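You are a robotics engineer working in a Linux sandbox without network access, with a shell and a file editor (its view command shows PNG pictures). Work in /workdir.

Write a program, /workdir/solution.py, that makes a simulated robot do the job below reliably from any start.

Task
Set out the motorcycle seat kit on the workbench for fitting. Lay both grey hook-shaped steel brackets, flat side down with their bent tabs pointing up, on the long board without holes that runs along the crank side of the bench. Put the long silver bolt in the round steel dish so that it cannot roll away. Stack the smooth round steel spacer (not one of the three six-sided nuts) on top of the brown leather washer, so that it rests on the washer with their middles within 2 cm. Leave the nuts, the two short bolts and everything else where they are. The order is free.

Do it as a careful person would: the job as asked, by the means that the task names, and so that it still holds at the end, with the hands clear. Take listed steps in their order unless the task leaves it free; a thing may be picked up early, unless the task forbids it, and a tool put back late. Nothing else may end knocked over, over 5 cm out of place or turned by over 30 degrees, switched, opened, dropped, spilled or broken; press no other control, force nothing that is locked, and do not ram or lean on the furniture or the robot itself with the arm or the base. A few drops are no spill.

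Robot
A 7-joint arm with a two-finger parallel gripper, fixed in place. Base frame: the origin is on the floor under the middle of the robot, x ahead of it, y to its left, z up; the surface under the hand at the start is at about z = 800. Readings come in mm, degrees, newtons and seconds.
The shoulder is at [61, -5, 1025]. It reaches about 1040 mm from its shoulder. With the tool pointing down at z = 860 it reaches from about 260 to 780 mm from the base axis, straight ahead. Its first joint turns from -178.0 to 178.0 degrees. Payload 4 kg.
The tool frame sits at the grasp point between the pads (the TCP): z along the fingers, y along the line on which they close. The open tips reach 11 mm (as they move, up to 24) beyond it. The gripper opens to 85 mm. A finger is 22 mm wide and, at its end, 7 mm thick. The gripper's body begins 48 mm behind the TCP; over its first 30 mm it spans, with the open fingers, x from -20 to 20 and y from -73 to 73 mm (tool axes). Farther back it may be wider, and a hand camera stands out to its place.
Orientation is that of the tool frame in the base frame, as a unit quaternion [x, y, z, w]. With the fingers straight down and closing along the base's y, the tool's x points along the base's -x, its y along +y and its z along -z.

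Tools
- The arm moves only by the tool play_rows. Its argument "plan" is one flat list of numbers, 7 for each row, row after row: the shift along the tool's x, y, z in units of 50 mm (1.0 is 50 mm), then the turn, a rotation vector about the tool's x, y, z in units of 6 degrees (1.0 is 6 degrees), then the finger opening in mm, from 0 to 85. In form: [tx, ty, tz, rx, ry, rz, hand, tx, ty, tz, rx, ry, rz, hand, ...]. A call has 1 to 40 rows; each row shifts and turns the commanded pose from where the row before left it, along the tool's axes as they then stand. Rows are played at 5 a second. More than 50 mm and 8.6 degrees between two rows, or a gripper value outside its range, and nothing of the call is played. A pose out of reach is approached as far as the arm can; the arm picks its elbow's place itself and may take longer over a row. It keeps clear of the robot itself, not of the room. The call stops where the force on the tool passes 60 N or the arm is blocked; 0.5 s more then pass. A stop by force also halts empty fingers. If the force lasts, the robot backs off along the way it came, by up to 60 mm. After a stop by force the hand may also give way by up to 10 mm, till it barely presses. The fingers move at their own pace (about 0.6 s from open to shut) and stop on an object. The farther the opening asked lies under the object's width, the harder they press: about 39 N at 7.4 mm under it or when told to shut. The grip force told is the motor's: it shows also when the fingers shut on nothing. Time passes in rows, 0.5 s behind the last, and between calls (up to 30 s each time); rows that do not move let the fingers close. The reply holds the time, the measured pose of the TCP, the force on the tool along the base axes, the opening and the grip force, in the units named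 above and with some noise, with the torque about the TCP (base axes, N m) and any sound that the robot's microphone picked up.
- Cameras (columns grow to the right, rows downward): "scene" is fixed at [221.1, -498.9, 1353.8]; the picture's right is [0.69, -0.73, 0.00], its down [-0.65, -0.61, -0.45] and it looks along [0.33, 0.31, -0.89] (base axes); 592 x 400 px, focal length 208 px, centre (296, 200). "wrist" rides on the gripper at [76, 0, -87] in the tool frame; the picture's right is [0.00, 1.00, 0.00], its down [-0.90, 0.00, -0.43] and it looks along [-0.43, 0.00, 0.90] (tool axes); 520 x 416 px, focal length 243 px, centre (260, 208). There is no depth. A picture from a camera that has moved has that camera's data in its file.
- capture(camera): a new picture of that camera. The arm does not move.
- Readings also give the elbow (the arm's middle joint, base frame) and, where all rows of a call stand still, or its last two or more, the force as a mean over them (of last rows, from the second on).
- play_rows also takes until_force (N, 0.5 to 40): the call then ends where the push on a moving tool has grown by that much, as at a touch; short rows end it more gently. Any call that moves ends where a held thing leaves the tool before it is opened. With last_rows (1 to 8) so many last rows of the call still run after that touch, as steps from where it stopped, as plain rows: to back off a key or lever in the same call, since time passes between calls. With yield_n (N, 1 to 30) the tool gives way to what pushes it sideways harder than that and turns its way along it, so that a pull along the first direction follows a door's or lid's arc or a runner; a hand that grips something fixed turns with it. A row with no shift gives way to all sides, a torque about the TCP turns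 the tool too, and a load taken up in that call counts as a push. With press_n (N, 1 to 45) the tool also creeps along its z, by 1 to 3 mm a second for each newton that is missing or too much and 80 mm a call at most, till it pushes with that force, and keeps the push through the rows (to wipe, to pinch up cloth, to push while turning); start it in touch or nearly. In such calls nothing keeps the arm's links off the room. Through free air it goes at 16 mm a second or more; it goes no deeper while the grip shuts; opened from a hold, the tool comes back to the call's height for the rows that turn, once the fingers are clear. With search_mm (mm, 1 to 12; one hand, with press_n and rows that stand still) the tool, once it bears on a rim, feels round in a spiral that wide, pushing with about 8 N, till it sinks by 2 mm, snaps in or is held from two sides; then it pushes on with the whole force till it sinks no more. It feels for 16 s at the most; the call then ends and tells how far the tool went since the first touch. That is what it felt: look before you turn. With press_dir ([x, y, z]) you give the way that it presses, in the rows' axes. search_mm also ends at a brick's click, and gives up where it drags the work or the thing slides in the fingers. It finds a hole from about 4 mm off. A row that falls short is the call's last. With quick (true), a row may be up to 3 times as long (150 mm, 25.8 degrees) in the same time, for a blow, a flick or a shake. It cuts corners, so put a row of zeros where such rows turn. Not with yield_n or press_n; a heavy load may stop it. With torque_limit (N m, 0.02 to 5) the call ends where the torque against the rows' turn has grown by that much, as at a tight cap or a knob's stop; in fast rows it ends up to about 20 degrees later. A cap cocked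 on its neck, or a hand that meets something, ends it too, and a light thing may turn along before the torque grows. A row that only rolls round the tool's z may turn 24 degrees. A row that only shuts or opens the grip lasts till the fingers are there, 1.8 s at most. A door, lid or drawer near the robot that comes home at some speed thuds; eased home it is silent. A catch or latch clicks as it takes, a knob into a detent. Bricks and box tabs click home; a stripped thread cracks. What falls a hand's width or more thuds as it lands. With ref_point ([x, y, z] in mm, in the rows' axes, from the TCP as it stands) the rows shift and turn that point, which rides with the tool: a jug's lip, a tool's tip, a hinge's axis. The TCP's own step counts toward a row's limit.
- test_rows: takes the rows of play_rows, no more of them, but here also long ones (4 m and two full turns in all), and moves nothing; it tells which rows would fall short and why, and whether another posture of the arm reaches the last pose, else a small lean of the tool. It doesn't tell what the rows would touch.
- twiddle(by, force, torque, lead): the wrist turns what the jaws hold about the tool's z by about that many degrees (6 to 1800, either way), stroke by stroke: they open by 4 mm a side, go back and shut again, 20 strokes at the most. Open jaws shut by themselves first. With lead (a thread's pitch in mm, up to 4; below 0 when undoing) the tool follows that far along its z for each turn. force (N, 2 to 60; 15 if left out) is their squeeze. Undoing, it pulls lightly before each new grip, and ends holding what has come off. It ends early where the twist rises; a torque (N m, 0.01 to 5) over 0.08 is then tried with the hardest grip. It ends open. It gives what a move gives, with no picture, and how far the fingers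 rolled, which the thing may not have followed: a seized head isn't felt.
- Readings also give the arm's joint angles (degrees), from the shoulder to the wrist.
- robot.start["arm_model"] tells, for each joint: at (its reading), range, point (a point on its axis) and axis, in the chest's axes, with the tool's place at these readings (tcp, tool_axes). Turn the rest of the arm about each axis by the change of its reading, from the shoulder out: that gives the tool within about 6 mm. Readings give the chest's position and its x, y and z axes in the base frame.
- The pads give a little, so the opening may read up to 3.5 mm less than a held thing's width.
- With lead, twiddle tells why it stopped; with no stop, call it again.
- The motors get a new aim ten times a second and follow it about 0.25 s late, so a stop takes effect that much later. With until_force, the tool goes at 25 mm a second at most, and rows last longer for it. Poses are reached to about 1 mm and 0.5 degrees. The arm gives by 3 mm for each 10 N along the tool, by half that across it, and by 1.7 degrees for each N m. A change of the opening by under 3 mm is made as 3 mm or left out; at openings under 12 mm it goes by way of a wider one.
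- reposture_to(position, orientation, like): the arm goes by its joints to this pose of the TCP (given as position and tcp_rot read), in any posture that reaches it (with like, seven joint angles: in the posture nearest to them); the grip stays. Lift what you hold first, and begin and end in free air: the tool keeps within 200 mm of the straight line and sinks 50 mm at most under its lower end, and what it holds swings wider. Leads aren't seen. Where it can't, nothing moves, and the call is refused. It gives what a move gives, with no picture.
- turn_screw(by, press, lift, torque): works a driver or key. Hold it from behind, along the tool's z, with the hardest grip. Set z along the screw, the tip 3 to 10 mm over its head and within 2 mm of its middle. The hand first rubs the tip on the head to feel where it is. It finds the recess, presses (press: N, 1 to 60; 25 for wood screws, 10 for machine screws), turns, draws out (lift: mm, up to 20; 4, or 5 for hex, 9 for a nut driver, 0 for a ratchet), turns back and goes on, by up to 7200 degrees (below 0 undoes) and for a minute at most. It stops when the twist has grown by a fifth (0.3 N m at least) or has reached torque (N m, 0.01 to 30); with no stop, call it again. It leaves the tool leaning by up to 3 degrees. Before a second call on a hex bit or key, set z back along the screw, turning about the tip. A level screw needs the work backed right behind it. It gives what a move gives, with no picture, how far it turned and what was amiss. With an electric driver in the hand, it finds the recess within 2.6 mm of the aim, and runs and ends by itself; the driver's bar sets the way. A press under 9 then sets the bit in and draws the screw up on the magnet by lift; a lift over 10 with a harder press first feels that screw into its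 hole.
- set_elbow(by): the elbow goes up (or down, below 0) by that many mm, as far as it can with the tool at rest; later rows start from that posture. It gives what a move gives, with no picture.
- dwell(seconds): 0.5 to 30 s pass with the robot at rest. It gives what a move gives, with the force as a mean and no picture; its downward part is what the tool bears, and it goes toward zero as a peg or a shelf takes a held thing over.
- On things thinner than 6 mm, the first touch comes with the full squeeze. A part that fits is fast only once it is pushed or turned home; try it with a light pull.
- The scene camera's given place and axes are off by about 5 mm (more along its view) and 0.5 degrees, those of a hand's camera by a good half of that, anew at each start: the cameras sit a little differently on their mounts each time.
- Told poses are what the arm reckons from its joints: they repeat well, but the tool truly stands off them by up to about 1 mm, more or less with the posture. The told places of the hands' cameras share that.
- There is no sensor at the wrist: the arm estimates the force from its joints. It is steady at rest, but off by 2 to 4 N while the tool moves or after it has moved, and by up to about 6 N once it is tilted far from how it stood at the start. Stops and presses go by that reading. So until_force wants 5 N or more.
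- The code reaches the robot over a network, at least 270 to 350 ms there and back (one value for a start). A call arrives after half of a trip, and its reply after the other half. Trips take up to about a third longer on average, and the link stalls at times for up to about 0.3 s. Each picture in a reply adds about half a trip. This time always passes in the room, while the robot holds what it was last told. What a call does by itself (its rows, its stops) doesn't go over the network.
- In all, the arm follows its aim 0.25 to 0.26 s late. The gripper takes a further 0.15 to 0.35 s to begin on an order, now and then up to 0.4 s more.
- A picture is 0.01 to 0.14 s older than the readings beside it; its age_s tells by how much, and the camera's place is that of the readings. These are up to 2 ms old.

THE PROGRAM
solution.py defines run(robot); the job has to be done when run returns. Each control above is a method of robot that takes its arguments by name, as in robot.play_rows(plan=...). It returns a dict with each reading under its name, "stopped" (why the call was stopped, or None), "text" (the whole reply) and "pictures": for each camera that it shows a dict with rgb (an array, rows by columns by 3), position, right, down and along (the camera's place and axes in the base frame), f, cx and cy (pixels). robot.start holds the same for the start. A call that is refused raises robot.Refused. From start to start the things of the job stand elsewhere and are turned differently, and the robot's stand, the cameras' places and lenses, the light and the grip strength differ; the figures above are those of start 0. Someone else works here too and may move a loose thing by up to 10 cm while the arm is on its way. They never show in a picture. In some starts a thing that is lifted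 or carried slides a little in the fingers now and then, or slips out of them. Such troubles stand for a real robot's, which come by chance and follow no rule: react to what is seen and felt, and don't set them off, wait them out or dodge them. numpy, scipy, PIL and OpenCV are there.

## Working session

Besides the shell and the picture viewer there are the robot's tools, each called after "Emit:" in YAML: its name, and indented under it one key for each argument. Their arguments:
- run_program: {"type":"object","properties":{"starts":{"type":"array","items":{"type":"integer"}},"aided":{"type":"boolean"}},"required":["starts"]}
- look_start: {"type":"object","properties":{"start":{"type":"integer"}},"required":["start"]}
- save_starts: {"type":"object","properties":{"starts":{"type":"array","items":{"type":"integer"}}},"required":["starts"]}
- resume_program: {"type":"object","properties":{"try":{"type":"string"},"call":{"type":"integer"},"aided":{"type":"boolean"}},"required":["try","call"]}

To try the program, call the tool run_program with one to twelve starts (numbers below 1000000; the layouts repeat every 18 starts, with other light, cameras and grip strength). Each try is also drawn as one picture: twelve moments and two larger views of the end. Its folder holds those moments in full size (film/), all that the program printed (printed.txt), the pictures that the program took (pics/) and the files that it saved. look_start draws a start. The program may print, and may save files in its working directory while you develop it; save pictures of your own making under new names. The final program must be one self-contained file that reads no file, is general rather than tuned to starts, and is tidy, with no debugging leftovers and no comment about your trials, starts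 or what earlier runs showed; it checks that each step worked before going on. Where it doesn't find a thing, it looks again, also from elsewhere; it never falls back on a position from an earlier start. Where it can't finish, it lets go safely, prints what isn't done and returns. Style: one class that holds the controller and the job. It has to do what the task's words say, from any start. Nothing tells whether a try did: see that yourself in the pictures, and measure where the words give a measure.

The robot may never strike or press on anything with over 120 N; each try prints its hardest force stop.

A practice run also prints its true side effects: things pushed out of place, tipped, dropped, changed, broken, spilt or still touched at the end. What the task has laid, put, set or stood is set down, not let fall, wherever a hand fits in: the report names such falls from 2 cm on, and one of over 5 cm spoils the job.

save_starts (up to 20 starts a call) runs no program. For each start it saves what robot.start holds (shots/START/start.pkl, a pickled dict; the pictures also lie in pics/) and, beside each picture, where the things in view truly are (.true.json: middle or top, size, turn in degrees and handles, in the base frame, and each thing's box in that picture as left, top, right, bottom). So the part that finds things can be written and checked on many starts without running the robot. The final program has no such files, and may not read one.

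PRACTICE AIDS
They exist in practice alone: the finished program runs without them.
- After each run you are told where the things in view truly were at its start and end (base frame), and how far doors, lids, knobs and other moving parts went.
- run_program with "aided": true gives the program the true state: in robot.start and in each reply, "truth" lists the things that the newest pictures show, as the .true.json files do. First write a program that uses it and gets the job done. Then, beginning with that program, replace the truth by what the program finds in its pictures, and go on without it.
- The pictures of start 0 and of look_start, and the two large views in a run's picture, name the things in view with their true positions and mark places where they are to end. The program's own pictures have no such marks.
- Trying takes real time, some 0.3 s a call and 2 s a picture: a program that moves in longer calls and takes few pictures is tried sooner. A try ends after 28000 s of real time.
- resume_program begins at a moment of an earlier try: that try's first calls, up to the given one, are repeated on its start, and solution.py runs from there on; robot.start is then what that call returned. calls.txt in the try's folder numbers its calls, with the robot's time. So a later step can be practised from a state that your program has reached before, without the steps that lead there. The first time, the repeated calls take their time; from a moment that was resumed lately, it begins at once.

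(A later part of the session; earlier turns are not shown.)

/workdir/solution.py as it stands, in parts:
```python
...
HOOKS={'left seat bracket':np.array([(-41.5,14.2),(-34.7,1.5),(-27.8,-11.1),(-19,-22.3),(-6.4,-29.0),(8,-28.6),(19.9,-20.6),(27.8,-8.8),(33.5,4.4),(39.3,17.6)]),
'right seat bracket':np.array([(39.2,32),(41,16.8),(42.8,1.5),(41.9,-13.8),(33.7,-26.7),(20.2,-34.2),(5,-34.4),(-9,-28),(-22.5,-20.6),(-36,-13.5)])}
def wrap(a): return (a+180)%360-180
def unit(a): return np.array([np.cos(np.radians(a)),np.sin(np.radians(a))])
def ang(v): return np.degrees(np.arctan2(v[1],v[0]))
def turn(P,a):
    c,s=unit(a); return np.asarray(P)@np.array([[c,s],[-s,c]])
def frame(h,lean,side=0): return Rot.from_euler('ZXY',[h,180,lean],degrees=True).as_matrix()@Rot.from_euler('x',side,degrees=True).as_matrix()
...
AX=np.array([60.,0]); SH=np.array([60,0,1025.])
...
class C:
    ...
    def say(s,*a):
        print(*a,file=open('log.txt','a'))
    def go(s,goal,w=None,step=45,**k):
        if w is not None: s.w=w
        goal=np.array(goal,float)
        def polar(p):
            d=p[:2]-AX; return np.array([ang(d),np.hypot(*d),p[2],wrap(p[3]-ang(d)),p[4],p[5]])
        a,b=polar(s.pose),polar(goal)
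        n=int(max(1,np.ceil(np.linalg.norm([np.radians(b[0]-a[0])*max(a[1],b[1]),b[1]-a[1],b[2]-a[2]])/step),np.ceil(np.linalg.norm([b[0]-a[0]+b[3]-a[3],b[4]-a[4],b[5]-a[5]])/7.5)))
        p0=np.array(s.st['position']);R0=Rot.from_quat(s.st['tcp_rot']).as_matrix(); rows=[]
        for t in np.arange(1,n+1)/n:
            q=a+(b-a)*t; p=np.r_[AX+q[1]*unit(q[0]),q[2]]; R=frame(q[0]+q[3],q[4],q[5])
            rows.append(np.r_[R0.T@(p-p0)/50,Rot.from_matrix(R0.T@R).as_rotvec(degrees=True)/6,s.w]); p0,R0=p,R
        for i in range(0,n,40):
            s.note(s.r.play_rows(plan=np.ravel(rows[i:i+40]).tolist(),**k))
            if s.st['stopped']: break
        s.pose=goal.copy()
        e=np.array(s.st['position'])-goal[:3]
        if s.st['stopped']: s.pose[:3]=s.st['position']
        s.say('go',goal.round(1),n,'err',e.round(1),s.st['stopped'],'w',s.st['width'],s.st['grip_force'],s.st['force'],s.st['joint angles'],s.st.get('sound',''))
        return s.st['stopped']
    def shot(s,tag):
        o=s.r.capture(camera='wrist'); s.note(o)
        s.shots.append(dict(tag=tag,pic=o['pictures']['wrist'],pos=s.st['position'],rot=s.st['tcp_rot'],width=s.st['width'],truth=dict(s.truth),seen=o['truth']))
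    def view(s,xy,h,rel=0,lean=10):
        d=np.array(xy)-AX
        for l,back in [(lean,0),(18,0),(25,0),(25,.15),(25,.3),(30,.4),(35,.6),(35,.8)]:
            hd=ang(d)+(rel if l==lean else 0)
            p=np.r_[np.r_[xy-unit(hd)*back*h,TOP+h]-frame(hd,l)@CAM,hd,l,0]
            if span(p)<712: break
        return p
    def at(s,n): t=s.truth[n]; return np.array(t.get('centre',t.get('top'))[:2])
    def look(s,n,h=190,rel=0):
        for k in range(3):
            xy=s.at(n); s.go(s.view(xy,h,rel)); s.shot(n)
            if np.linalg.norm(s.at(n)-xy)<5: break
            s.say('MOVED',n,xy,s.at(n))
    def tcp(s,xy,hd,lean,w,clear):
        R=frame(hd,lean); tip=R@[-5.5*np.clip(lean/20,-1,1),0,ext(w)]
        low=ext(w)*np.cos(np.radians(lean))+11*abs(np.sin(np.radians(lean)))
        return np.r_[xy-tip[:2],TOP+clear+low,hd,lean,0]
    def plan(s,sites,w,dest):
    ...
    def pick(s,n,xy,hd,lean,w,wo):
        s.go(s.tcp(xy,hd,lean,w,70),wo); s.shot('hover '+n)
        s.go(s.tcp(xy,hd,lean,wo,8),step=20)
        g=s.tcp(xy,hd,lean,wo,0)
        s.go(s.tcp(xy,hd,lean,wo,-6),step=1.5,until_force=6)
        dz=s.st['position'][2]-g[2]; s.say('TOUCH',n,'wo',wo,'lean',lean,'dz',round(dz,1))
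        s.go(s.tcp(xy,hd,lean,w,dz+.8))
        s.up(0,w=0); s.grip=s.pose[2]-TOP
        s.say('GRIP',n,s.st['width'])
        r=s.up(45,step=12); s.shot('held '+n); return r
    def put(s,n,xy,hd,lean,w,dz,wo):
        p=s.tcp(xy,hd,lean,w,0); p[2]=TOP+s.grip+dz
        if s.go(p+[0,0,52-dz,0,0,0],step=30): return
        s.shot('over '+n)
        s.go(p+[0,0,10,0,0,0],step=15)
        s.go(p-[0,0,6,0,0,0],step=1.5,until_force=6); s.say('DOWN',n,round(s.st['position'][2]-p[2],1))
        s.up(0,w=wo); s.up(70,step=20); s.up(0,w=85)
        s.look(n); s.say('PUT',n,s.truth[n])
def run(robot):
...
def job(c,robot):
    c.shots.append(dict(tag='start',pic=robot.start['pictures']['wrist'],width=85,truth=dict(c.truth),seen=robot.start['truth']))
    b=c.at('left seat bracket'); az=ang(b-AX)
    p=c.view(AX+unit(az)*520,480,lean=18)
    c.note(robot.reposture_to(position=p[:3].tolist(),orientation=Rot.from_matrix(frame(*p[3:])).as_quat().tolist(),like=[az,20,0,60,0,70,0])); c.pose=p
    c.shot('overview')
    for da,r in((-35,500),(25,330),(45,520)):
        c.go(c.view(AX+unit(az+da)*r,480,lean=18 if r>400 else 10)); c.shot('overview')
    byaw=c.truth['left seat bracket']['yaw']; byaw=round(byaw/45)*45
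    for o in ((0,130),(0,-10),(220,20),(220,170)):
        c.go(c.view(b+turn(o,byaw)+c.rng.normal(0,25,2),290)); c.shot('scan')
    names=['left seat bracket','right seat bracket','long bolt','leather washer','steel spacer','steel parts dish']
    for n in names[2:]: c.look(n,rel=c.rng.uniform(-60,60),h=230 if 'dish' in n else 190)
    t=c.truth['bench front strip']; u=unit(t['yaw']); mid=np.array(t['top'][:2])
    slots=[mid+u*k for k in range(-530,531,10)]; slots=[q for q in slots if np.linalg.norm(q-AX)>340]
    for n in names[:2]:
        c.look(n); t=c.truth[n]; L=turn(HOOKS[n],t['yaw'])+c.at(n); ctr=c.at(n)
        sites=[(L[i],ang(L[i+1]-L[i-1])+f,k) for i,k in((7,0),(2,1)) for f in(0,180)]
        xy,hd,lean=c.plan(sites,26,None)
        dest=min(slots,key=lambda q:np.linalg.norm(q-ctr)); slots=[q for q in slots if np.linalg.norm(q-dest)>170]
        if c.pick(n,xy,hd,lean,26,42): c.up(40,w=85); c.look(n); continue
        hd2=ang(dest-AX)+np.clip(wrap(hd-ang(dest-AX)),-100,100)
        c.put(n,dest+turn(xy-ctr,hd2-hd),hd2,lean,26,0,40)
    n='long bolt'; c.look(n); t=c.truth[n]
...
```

```bash
cd /workdir; grep -v "^go.*None" runs/005_start0/log.txt | cut -c1-250; echo; grep -v "^go.*None" runs/005_start9/log.txt | cut -c1-250; echo; grep -A7 -B3 "TOUCH right" runs/005_start0/log.txt | cut -c1-220
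```

```text
go [ 614.8 -270.9  816.1  303.4    0.     0. ] 10 err [-0.5 -0.5  7.6] stopped in row 8: the force on the tool changed by as much as was asked; the commanded pose now lies on the row's line, as far along as the tool got w 41.6 0.1 [1.2, 2.0, 1.7] [-2
TOUCH left seat bracket wo 42 lean 0 dz 1.6
GRIP left seat bracket 26.7
go [614.8 101.1 820.1 -56.6   0.    0. ] 11 err [0.4 0.6 5.5] stopped in row 11: the force on the tool changed by as much as was asked; the commanded pose now lies on the row's line, as far along as the tool got w 26.7 38.9 [-0.5, 1.6, -0.8] [5.8, 47
DOWN left seat bracket -0.5
PUT left seat bracket {'name': 'left seat bracket', 'centre': [587.0, 92.0, 816.0], 'size': [111.0, 83.0, 32.0], 'yaw': 178.0, 'tilt': 0, 'foot_top_z': [800.0, 832.0]}
go [ 371.3 -318.   816.1 -114.6    0.     0. ] 10 err [0.7 0.8 6.4] stopped in row 10: the force on the tool changed by as much as was asked; the commanded pose now lies on the row's line, as far along as the tool got w 41.6 0.0 [-1.3, -0.9, 1.1] [-4
TOUCH right seat bracket wo 42 lean 0 dz 0.4
GRIP right seat bracket 26.5
go [ 371.3 -318.   869.9 -114.6    0.     0. ] 4 err [ 0.  -0.1  0.6] stopped in row 4: the held thing left the tool; the commanded pose is now the measured one w 0.0 28.2 [-0.2, -1.1, -1.0] [-40.9, 29.9, 6.9, 102.0, -4.5, 48.3, -64.6] 
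go [ 587.  -334.   817.8   12.     0.     0. ] 10 err [ 0.3 -0.4  7.9] stopped in row 10: the force on the tool changed by as much as was asked; the commanded pose now lies on the row's line, as far along as the tool got w 23.5 0.1 [-0.1, 0.4, 0.4] [
TOUCH long bolt wo 24 lean 0 dz 1.9
GRIP long bolt 7.6
go [ 282.  -487.   822.9  -65.5    0.     0. ] 11 err [-0.1  0.5 16.6] stopped in row 5: the force on the tool changed by as much as was asked; the commanded pose now lies on the row's line, as far along as the tool got w 7.6 38.5 [-0.1, -1.5, -0.8] 
DOWN long bolt 10.6
PUT long bolt {'name': 'long bolt', 'centre': [282.0, -487.0, 819.0], 'size': [15.0, 13.0, 100.0], 'yaw': -156.0, 'tilt': 92, 'foot_top_z': [811.0, 827.0]}
go [ 444.  -473.8  818.6  -51.    12.     0. ] 10 err [0.6 0.3 6.7] stopped in row 10: the force on the tool changed by as much as was asked; the commanded pose now lies on the row's line, as far along as the tool got w 35.6 0.0 [-0.9, 0.6, 0.3] [-53
TOUCH steel spacer wo 36 lean 12 dz 0.7
GRIP steel spacer 17.3
go [ 666.6 -456.9  825.4  -37.    12.     0. ] 11 err [ 0.  -0.5  6.9] stopped in row 10: the force on the tool changed by as much as was asked; the commanded pose now lies on the row's line, as far along as the tool got w 17.3 38.8 [-2.2, 1.0, 0.9] 
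DOWN steel spacer 0.9
PUT steel spacer {'name': 'steel spacer', 'centre': [668.0, -457.0, 810.0], 'size': [18.0, 18.0, 11.0], 'yaw': 37.0, 'tilt': 2, 'foot_top_z': [805.0, 816.0]}

go [672.2  59.2 816.1 -28.5   0.    0. ] 10 err [0.6 0.4 6.5] stopped in row 10: the force on the tool changed by as much as was asked; the commanded pose now lies on the row's line, as far along as the tool got w 41.6 0.0 [1.7, 0.6, 0.5] [5.5, 53.1,
TOUCH left seat bracket wo 42 lean 0 dz 0.5
GRIP left seat bracket 27.3
go [301.2 208.2 819.  -28.5   0.    0. ] 11 err [ 0.7 -0.2  6.1] stopped in row 10: the force on the tool changed by as much as was asked; the commanded pose now lies on the row's line, as far along as the tool got w 27.3 31.9 [1.3, 1.1, -0.6] [39.3,
DOWN left seat bracket 0.1
PUT left seat bracket {'name': 'left seat bracket', 'centre': [310.0, 233.0, 816.0], 'size': [111.0, 83.0, 32.0], 'yaw': -90.0, 'tilt': 0, 'foot_top_z': [800.0, 832.0]}
go [741.9 -63.5 816.1 -19.3   0.    0. ] 10 err [-0.2 -0.1  5.2] stopped in row 10: the force on the tool changed by as much as was asked; the commanded pose now lies on the row's line, as far along as the tool got w 42.1 0.2 [2.1, 0.7, 0.9] [-3.5, 6
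TOUCH right seat bracket wo 42 lean 0 dz -0.8
GRIP right seat bracket 29.1
go [323.9 456.5 817.7 -19.3   0.    0. ] 11 err [-0.2 -0.1  6. ] stopped in row 11: the force on the tool changed by as much as was asked; the commanded pose now lies on the row's line, as far along as the tool got w 29.1 31.7 [1.7, -0.4, -1.6] [63.6
DOWN right seat bracket -0.0
PUT right seat bracket {'name': 'right seat bracket', 'centre': [311.0, 417.0, 816.0], 'size': [113.0, 91.0, 32.0], 'yaw': 69.0, 'tilt': 0, 'foot_top_z': [800.0, 832.0]}
go [732.8  92.8 820.2 282.   27.    0. ] 10 err [ 0.4 -0.2  6. ] stopped in row 10: the force on the tool changed by as much as was asked; the commanded pose now lies on the row's line, as far along as the tool got w 24.4 0.1 [1.6, 0.2, 0.2] [30.0, 6
TOUCH long bolt wo 24 lean 27 dz -0.0
GRIP long bolt 7.5
go [ 885.  -125.1  823.4   -8.6   27.     0. ] 11 err [-0.6 -0.  17.2] stopped in row 5: the force on the tool changed by as much as was asked; the commanded pose now lies on the row's line, as far along as the tool got w 7.5 32.2 [-1.5, -1.0, -0.1] 
DOWN long bolt 11.2
PUT long bolt {'name': 'long bolt', 'centre': [891.0, -127.0, 819.0], 'size': [15.0, 13.0, 100.0], 'yaw': 82.0, 'tilt': 92, 'foot_top_z': [811.0, 827.0]}
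go [ 822.8 -254.3  819.3  -18.4   27.     0. ] 10 err [-0.2 -0.   5.4] stopped in row 10: the force on the tool changed by as much as was asked; the commanded pose now lies on the row's line, as far along as the tool got w 35.6 0.1 [0.4, 0.7, 0.0] [-
TOUCH steel spacer wo 36 lean 27 dz -0.6
GRIP steel spacer 17.7
DOWN steel spacer -0.4
PUT steel spacer {'name': 'steel spacer', 'centre': [883.0, 159.0, 810.0], 'size': [18.0, 18.0, 11.0], 'yaw': 148.0, 'tilt': 0, 'foot_top_z': [805.0, 816.0]}

go [ 371.3 -318.   893.7 -114.6    0.     0. ] 10 err [ 0.6  1.1 -0. ] None w 41.6 0.0 [1.0, 0.1, -0.5] [-41.3, 27.8, 6.1, 100.2, -3.4, 52.1, -65.8] 
go [ 371.3 -318.   830.1 -114.6    0.     0. ] 4 err [-1.1 -1.2 -0.5] None w 41.6 0.1 [1.0, 0.8, 0.9] [-41.8, 34.0, 5.9, 104.3, -4.7, 42.0, -64.2] 
go [ 371.3 -318.   816.1 -114.6    0.     0. ] 10 err [0.7 0.8 6.4] stopped in row 10: the force on the tool changed by as much as was asked; the commanded pose now lies on the row's line, as far along as the tool got w 
TOUCH right seat bracket wo 42 lean 0 dz 0.4
go [ 371.3 -318.   824.9 -114.6    0.     0. ] 1 err [ 0.  -0.1 -0.1] None w 41.6 0.1 [0.0, 0.7, 0.1] [-41.5, 34.5, 6.1, 104.7, -5.1, 41.1, -64.6] 
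go [ 371.3 -318.   824.9 -114.6    0.     0. ] 1 err [-0.5 -0.4 -0.2] None w 26.5 39.2 [1.6, 1.1, 0.8] [-42.3, 34.5, 5.6, 104.6, -5.4, 41.2, -63.5] 
GRIP right seat bracket 26.5
go [ 371.3 -318.   869.9 -114.6    0.     0. ] 4 err [ 0.  -0.1  0.6] stopped in row 4: the held thing left the tool; the commanded pose is now the measured one w 0.0 28.2 [-0.2, -1.1, -1.0] [-40.9, 29.9, 6.9, 102.0, -4.
go [ 371.3 -318.1  910.5 -114.6    0.     0. ] 1 err [-0.1  0.4 -0.1] None w 85.3 0.2 [-1.5, 0.5, -0.6] [-40.5, 26.6, 7.6, 98.7, -4.1, 55.2, -65.0] 
go [ 299.7 -261.9  891.1  -47.5   10.     0. ] 10 err [-0.3 -0.3 -0.2] None w 85.3 0.1 [2.0, -1.3, -1.1] [-54.0, 13.4, -7.4, 126.2, 3.9, 30.2, -3.9] 
go [ 536.5 -302.   891.1  -32.4   10.     0. ] 6 err [-0.4  0.3 -0.7] None w 85.3 0.1 [-0.8, 0.4, -1.2] [-39.1, 36.6, -10.6, 86.6, 8.6, 47.8, -6.4] 
```

View /workdir/runs/005_start9/film.png

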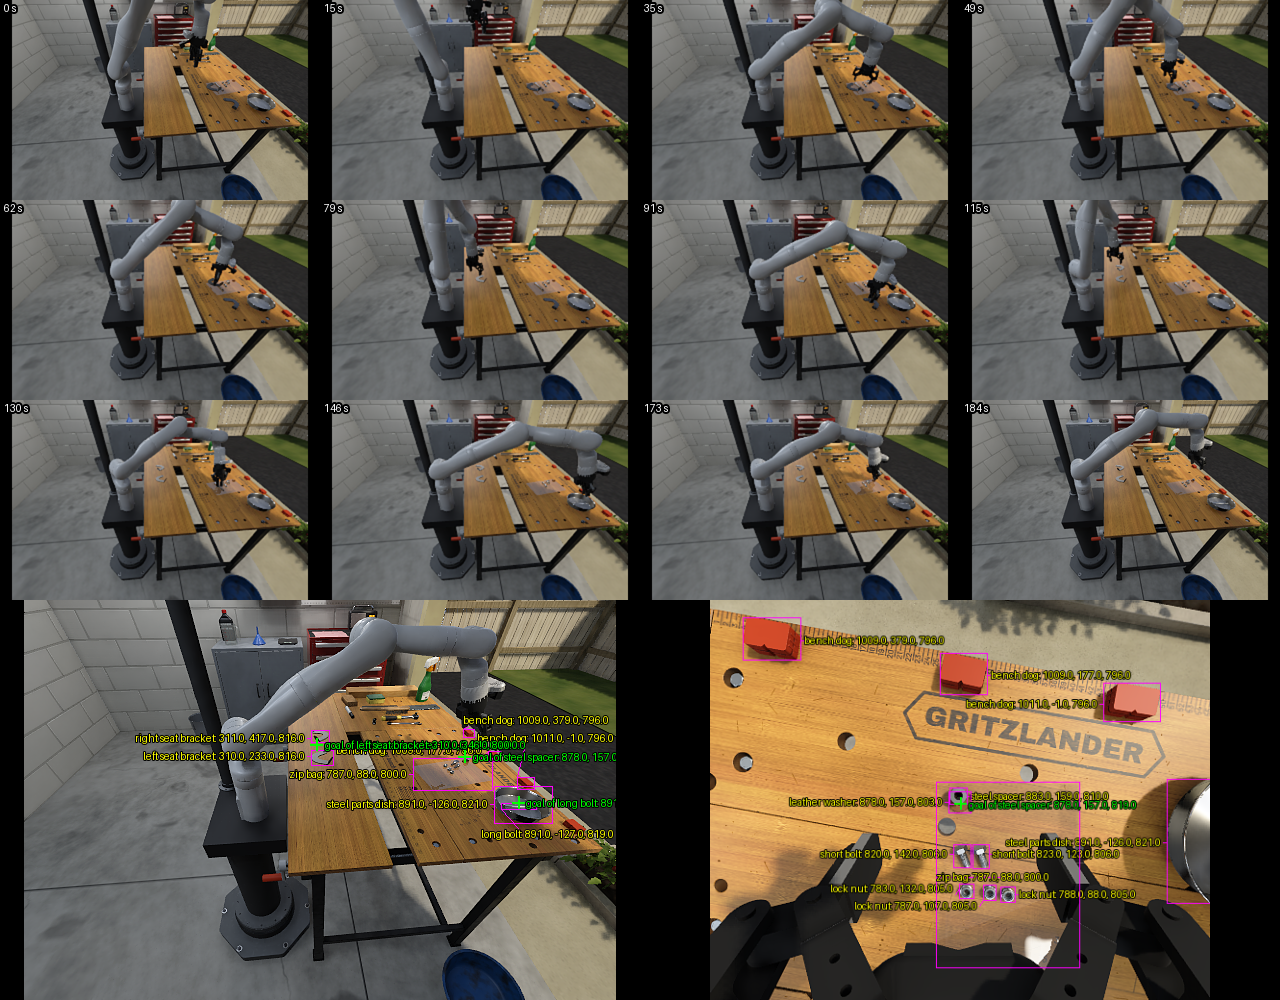

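```bash
cd /workdir; grep -A5 -B4 "DOWN steel" runs/005_start9/log.txt | cut -c1-200; python3 - <<'E'
import pickle
for r in ('005_start9','005_start0'):
  for s in pickle.load(open(f'runs/{r}/shots.pkl','rb')):
    w=[t['centre'] for t in s['seen'] if t['name']=='leather washer']
    print(s['tag'][:12],w[0][:2] if w else '',end=' | ')
  print()
E
cat > tmp/m.py <<'E'
import pickle,sys,numpy as np,cv2
ims=[]
for a in sys.argv[1:]:
    r,idx=a.split(':'); sh=pickle.load(open('runs/'+r+'/shots.pkl','rb'))
    for i in idx.split(','):
        for s in ([sh[int(i)]] if i.lstrip('-').isdigit() else [s for s in sh if s['tag'].startswith(i)]):
            im=s['pic']['rgb'].copy(); cv2.putText(im,r[4:]+' '+s['tag'],(3,410),0,.5,(255,255,0)); ims.append(im)
while len(ims)%3: ims.append(ims[0]*0)
cv2.imwrite('tmp/m.png',np.vstack([np.hstack(ims[i:i+3]) for i in range(0,len(ims),3)])[:,:,::-1])
E
python3 tmp/m.py "005_start9:held,dest,-1" "005_start0:held left,dest"
```

```text
go [881.1 156.9 881.5  10.8  27.    0. ] 15 err [ 0.4 -0.7  1. ] None w 17.7 31.7 [0.6, 0.4, -1.8] [10.8, 65.7, 1.4, 31.6, -2.0, 55.6, 0.9] 
go [881.1 156.9 878.7  10.8  27.    0. ] 1 err [ 0.   0.4 -0.4] None w 17.7 32.6 [0.4, -0.7, -0.9] [11.1, 65.9, 1.5, 31.8, -1.8, 55.3, 0.8] 
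go [881.1 156.9 840.7  10.8  27.    0. ] 3 err [ 0.  -0.1  0.4] None w 17.7 32.5 [-0.2, 0.6, -0.2] [11.0, 67.4, 1.4, 35.5, -1.8, 50.1, 0.9] 
go [881.1 156.9 824.7  10.8  27.    0. ] 11 err [0.3 0.1 5.6] None w 17.7 30.8 [1.0, -1.0, 3.9] [11.2, 68.1, 1.5, 35.9, -1.7, 49.0, 0.8] 
DOWN steel spacer -0.4
go [881.1 156.9 824.7  10.8  27.    0. ] 1 err [ 0.7 -0.3  0.8] None w 34.3 0.0 [0.9, -0.6, 4.7] [11.3, 68.4, 1.8, 36.1, -1.7, 48.5, 0.3] 
go [881.1 156.9 894.7  10.8  27.    0. ] 4 err [-1.2  0.  -7.2] None w 34.3 0.1 [1.0, 0.4, -0.6] [11.0, 65.7, 1.5, 30.5, -1.7, 57.2, 0.8] 
go [881.1 156.9 894.7  10.8  27.    0. ] 1 err [-0.4 -0.5  0. ] None w 85.3 0.2 [-2.0, -1.2, -0.9] [11.1, 65.0, 1.5, 30.9, -1.6, 57.0, 0.8] 
go [851.5 152.9 879.   10.9  25.    0. ] 1 err [0.1 0.1 0.9] None w 85.3 0.0 [0.5, -1.3, -1.4] [11.2, 60.9, 1.3, 41.9, -1.5, 52.0, 0.7] 
PUT steel spacer {'name': 'steel spacer', 'centre': [883.0, 159.0, 810.0], 'size': [18.0, 18.0, 11.0], 'yaw': 148.0, 'tilt': 0, 'foot_top_z': [805.0, 816.0]}
start [887.0, 157.0] | overview  | overview  | overview  | overview  | scan [887.0, 157.0] | scan  | scan  | scan  | long bolt  | leather wash [887.0, 157.0] | steel spacer  | steel parts   | left seat br  | hover left s  | held left se  | over left se  | left seat br  | right seat b  | hover right   | held right s  | over right s  | right seat b  | long bolt  | hover long b [887.0, 157.0] | held long bo [887.0, 158.0] | dest  | over long bo  | long bolt  | steel spacer  | hover steel   | held steel s  | dest [887.0, 158.0] | over steel s [887.0, 158.0] | steel spacer [878.0, 157.0] | 
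start [668.0, -458.0] | overview [668.0, -458.0] | overview [668.0, -458.0] | overview [668.0, -458.0] | overview [668.0, -458.0] | scan [668.0, -458.0] | scan [668.0, -458.0] | scan [668.0, -458.0] | scan [668.0, -458.0] | long bolt [668.0, -458.0] | leather wash [668.0, -458.0] | steel spacer [668.0, -458.0] | steel parts  [668.0, -458.0] | left seat br [668.0, -458.0] | hover left s [668.0, -458.0] | held left se [668.0, -458.0] | over left se [668.0, -458.0] | left seat br [668.0, -458.0] | right seat b [668.0, -458.0] | hover right  [668.0, -458.0] | held right s [668.0, -458.0] | right seat b [668.0, -458.0] | long bolt [668.0, -458.0] | hover long b [668.0, -458.0] | held long bo [668.0, -458.0] | dest [668.0, -458.0] | over long bo [668.0, -458.0] | long bolt [668.0, -458.0] | steel spacer [668.0, -458.0] | hover steel  [668.0, -458.0] | held steel s [668.0, -458.0] | dest [668.0, -458.0] | over steel s [668.0, -458.0] | steel spacer [668.0, -458.0] | 
```

View /workdir/tmp/m.png

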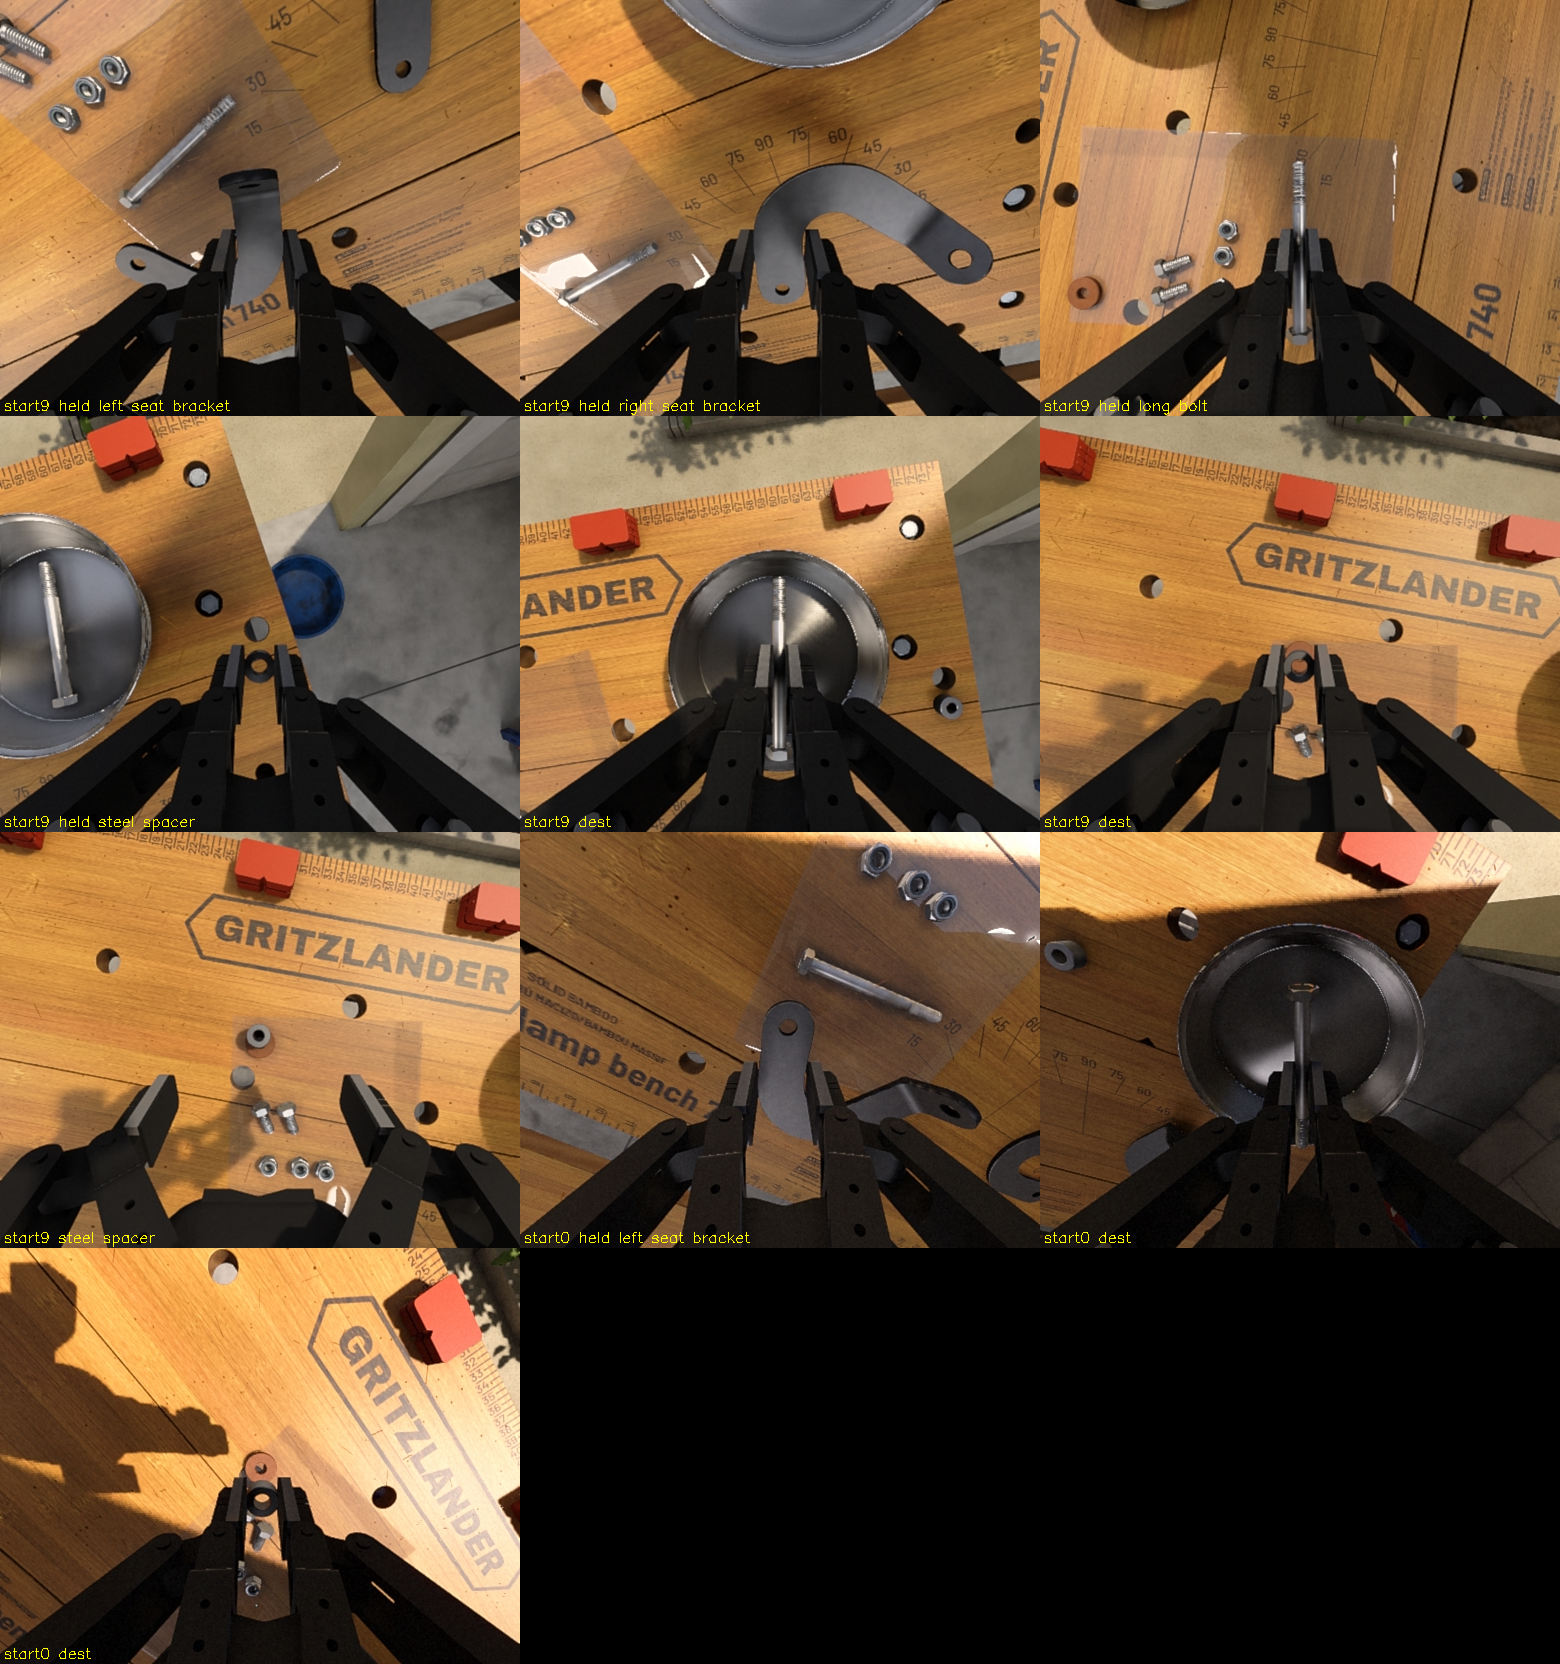

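```bash
cd /workdir; python3 - <<'E'
s=open('solution.py').read()
s=s.replace("p0=np.array(s.st['position']);R0=Rot.from_quat(s.st['tcp_rot']).as_matrix(); rows=[]","p0,R0=s.cmd; rows=[]")
s=s.replace("        if s.st['stopped']: s.pose[:3]=s.st['position']\n","        s.cmd=p0,R0\n        if s.st['stopped']: s.pose[:3]=s.st['position']; s.cmd=np.array(s.st['position']),(Rot.from_quat(s.st['tcp_rot']).as_matrix() if 'measured' in s.st['stopped'] else R0)\n")
s=s.replace("c.pose=p\n","c.pose=p; c.cmd=p[:3],frame(*p[3:])\n")
s=s.replace("s.st['stopped'],'w'","s.st['stopped'] and s.st['stopped'][:52],'w'")
s=s.replace("wo,-6),step=1.5,until_force=6","wo,-12),step=1.5,until_force=5").replace("p-[0,0,6,0,0,0],step=1.5,until_force=6","p-[0,0,14,0,0,0],step=1.5,until_force=5")
s=s.replace("r=s.up(45,step=12); s.shot('held '+n); return r","r=s.up(45,step=12); s.shot('held '+n); s.rel(n); return r")
s=s.replace("        if s.go(p+[0,0,52-dz,0,0,0],step=30): return\n        s.shot('over '+n)\n","        if s.go(p+[0,0,max(52,dz+35)-dz,0,0,0],step=30): return True\n        s.shot('over '+n); s.rel(n)\n")
s=s.replace("    def up(","""    def rel(s,n):
        t=s.truth[n]; d=np.array(t['centre'])-s.st['position']
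        s.say('REL',n,turn(d[:2],-s.pose[3]).round(),d[2].round(),round(wrap(t['yaw']-s.pose[3])),t['tilt'],t['foot_top_z'],s.st['width'],n in [q['name'] for q in s.shots[-1]['seen']])
    def up(""")
s=s.replace("s.say('PUT',n,s.truth[n])","s.say('PUT',n,[s.truth[n][k] for k in('centre','tilt','foot_top_z')])")
a=s.index("    for n in names[:2]:")
s=s[:a]+'''    def lost(n):
        c.up(30); c.up(0,w=85); c.look(n,h=260); c.say('LOST',c.truth[n])
    for n in names[:2]:
      dest=min(slots,key=lambda q:np.linalg.norm(q-c.at(n))); slots=[q for q in slots if np.linalg.norm(q-dest)>170]
      for k in range(3):
        c.look(n); t=c.truth[n]; L=turn(HOOKS[n],t['yaw'])+c.at(n); ctr=c.at(n)
        if t['tilt']>10 or t['foot_top_z'][0]<790: break
        sites=[(L[i],ang(L[i+1]-L[i-1])+f,k) for i,k in((7,0),(2,1)) for f in(0,180)]
        xy,hd,lean=c.plan(sites,26,None)
        if c.pick(n,xy,hd,lean,26,42): lost(n); continue
        hd2=ang(dest-AX)+np.clip(wrap(hd-ang(dest-AX)),-100,100)
        if c.put(n,dest+turn(xy-ctr,hd2-hd),hd2,lean,26,0,40): lost(n); continue
        break
    def dest(m,lean,w,h,back):
        for k in range(3):
            d=c.at(m); a=ang(d-AX)
            if c.go(c.tcp(d-back*unit(a),a,lean,w,h),step=30): return None
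            c.shot('dest '+m)
            if np.linalg.norm(d-c.at(m))<5: break
            c.say('MOVED dest',m,d,c.at(m))
        return c.at(m)
    n='long bolt'
    for k in range(3):
        c.look(n); t=c.truth[n]
        if t['foot_top_z'][0]<790 or t['foot_top_z'][0]>806: break
        xy,hd,lean=c.plan([(c.at(n),t['yaw']+90+f,0) for f in(0,180)],8,c.at(names[5]))
        if c.pick(n,xy,hd,lean,8,24): lost(n); continue
        c.up(12); d=dest(names[5],lean,8,60,40)
        if d is None or c.put(n,d,ang(d-AX),lean,8,13,24): lost(n); continue
        break
    n='steel spacer'
    for k in range(3):
        c.look(n); t=c.truth[n]
        if t['foot_top_z'][0]<790 or 20<t['tilt']<160: break
        xy,hd,lean=c.plan([(c.at(n),ang(c.at(n)-AX),0)],18,c.at(names[3]))
        if c.pick(n,xy,hd,lean,18,36): lost(n); continue
        c.up(10); d=dest(names[3],lean,18,50,45)
        if d is None or c.put(n,d,ang(d-AX),lean,18,5,30): lost(n); continue
        break
    c.up(60)
    c.go(c.view((c.at(names[3])+c.at(names[5]))/2,330)); c.shot('final')
'''
s=s.replace("s.go(s.tcp(xy,hd,lean,w,70),wo); s.shot('hover '+n)","b=s.at(n); s.go(s.tcp(xy,hd,lean,w,70),wo); s.shot('hover '+n)\n        if np.linalg.norm(s.at(n)-b)>5: s.say('MOVED hover',n,b,s.at(n)); return True")
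open('solution.py','w').write(s)
E
```

```text
(no output)
```

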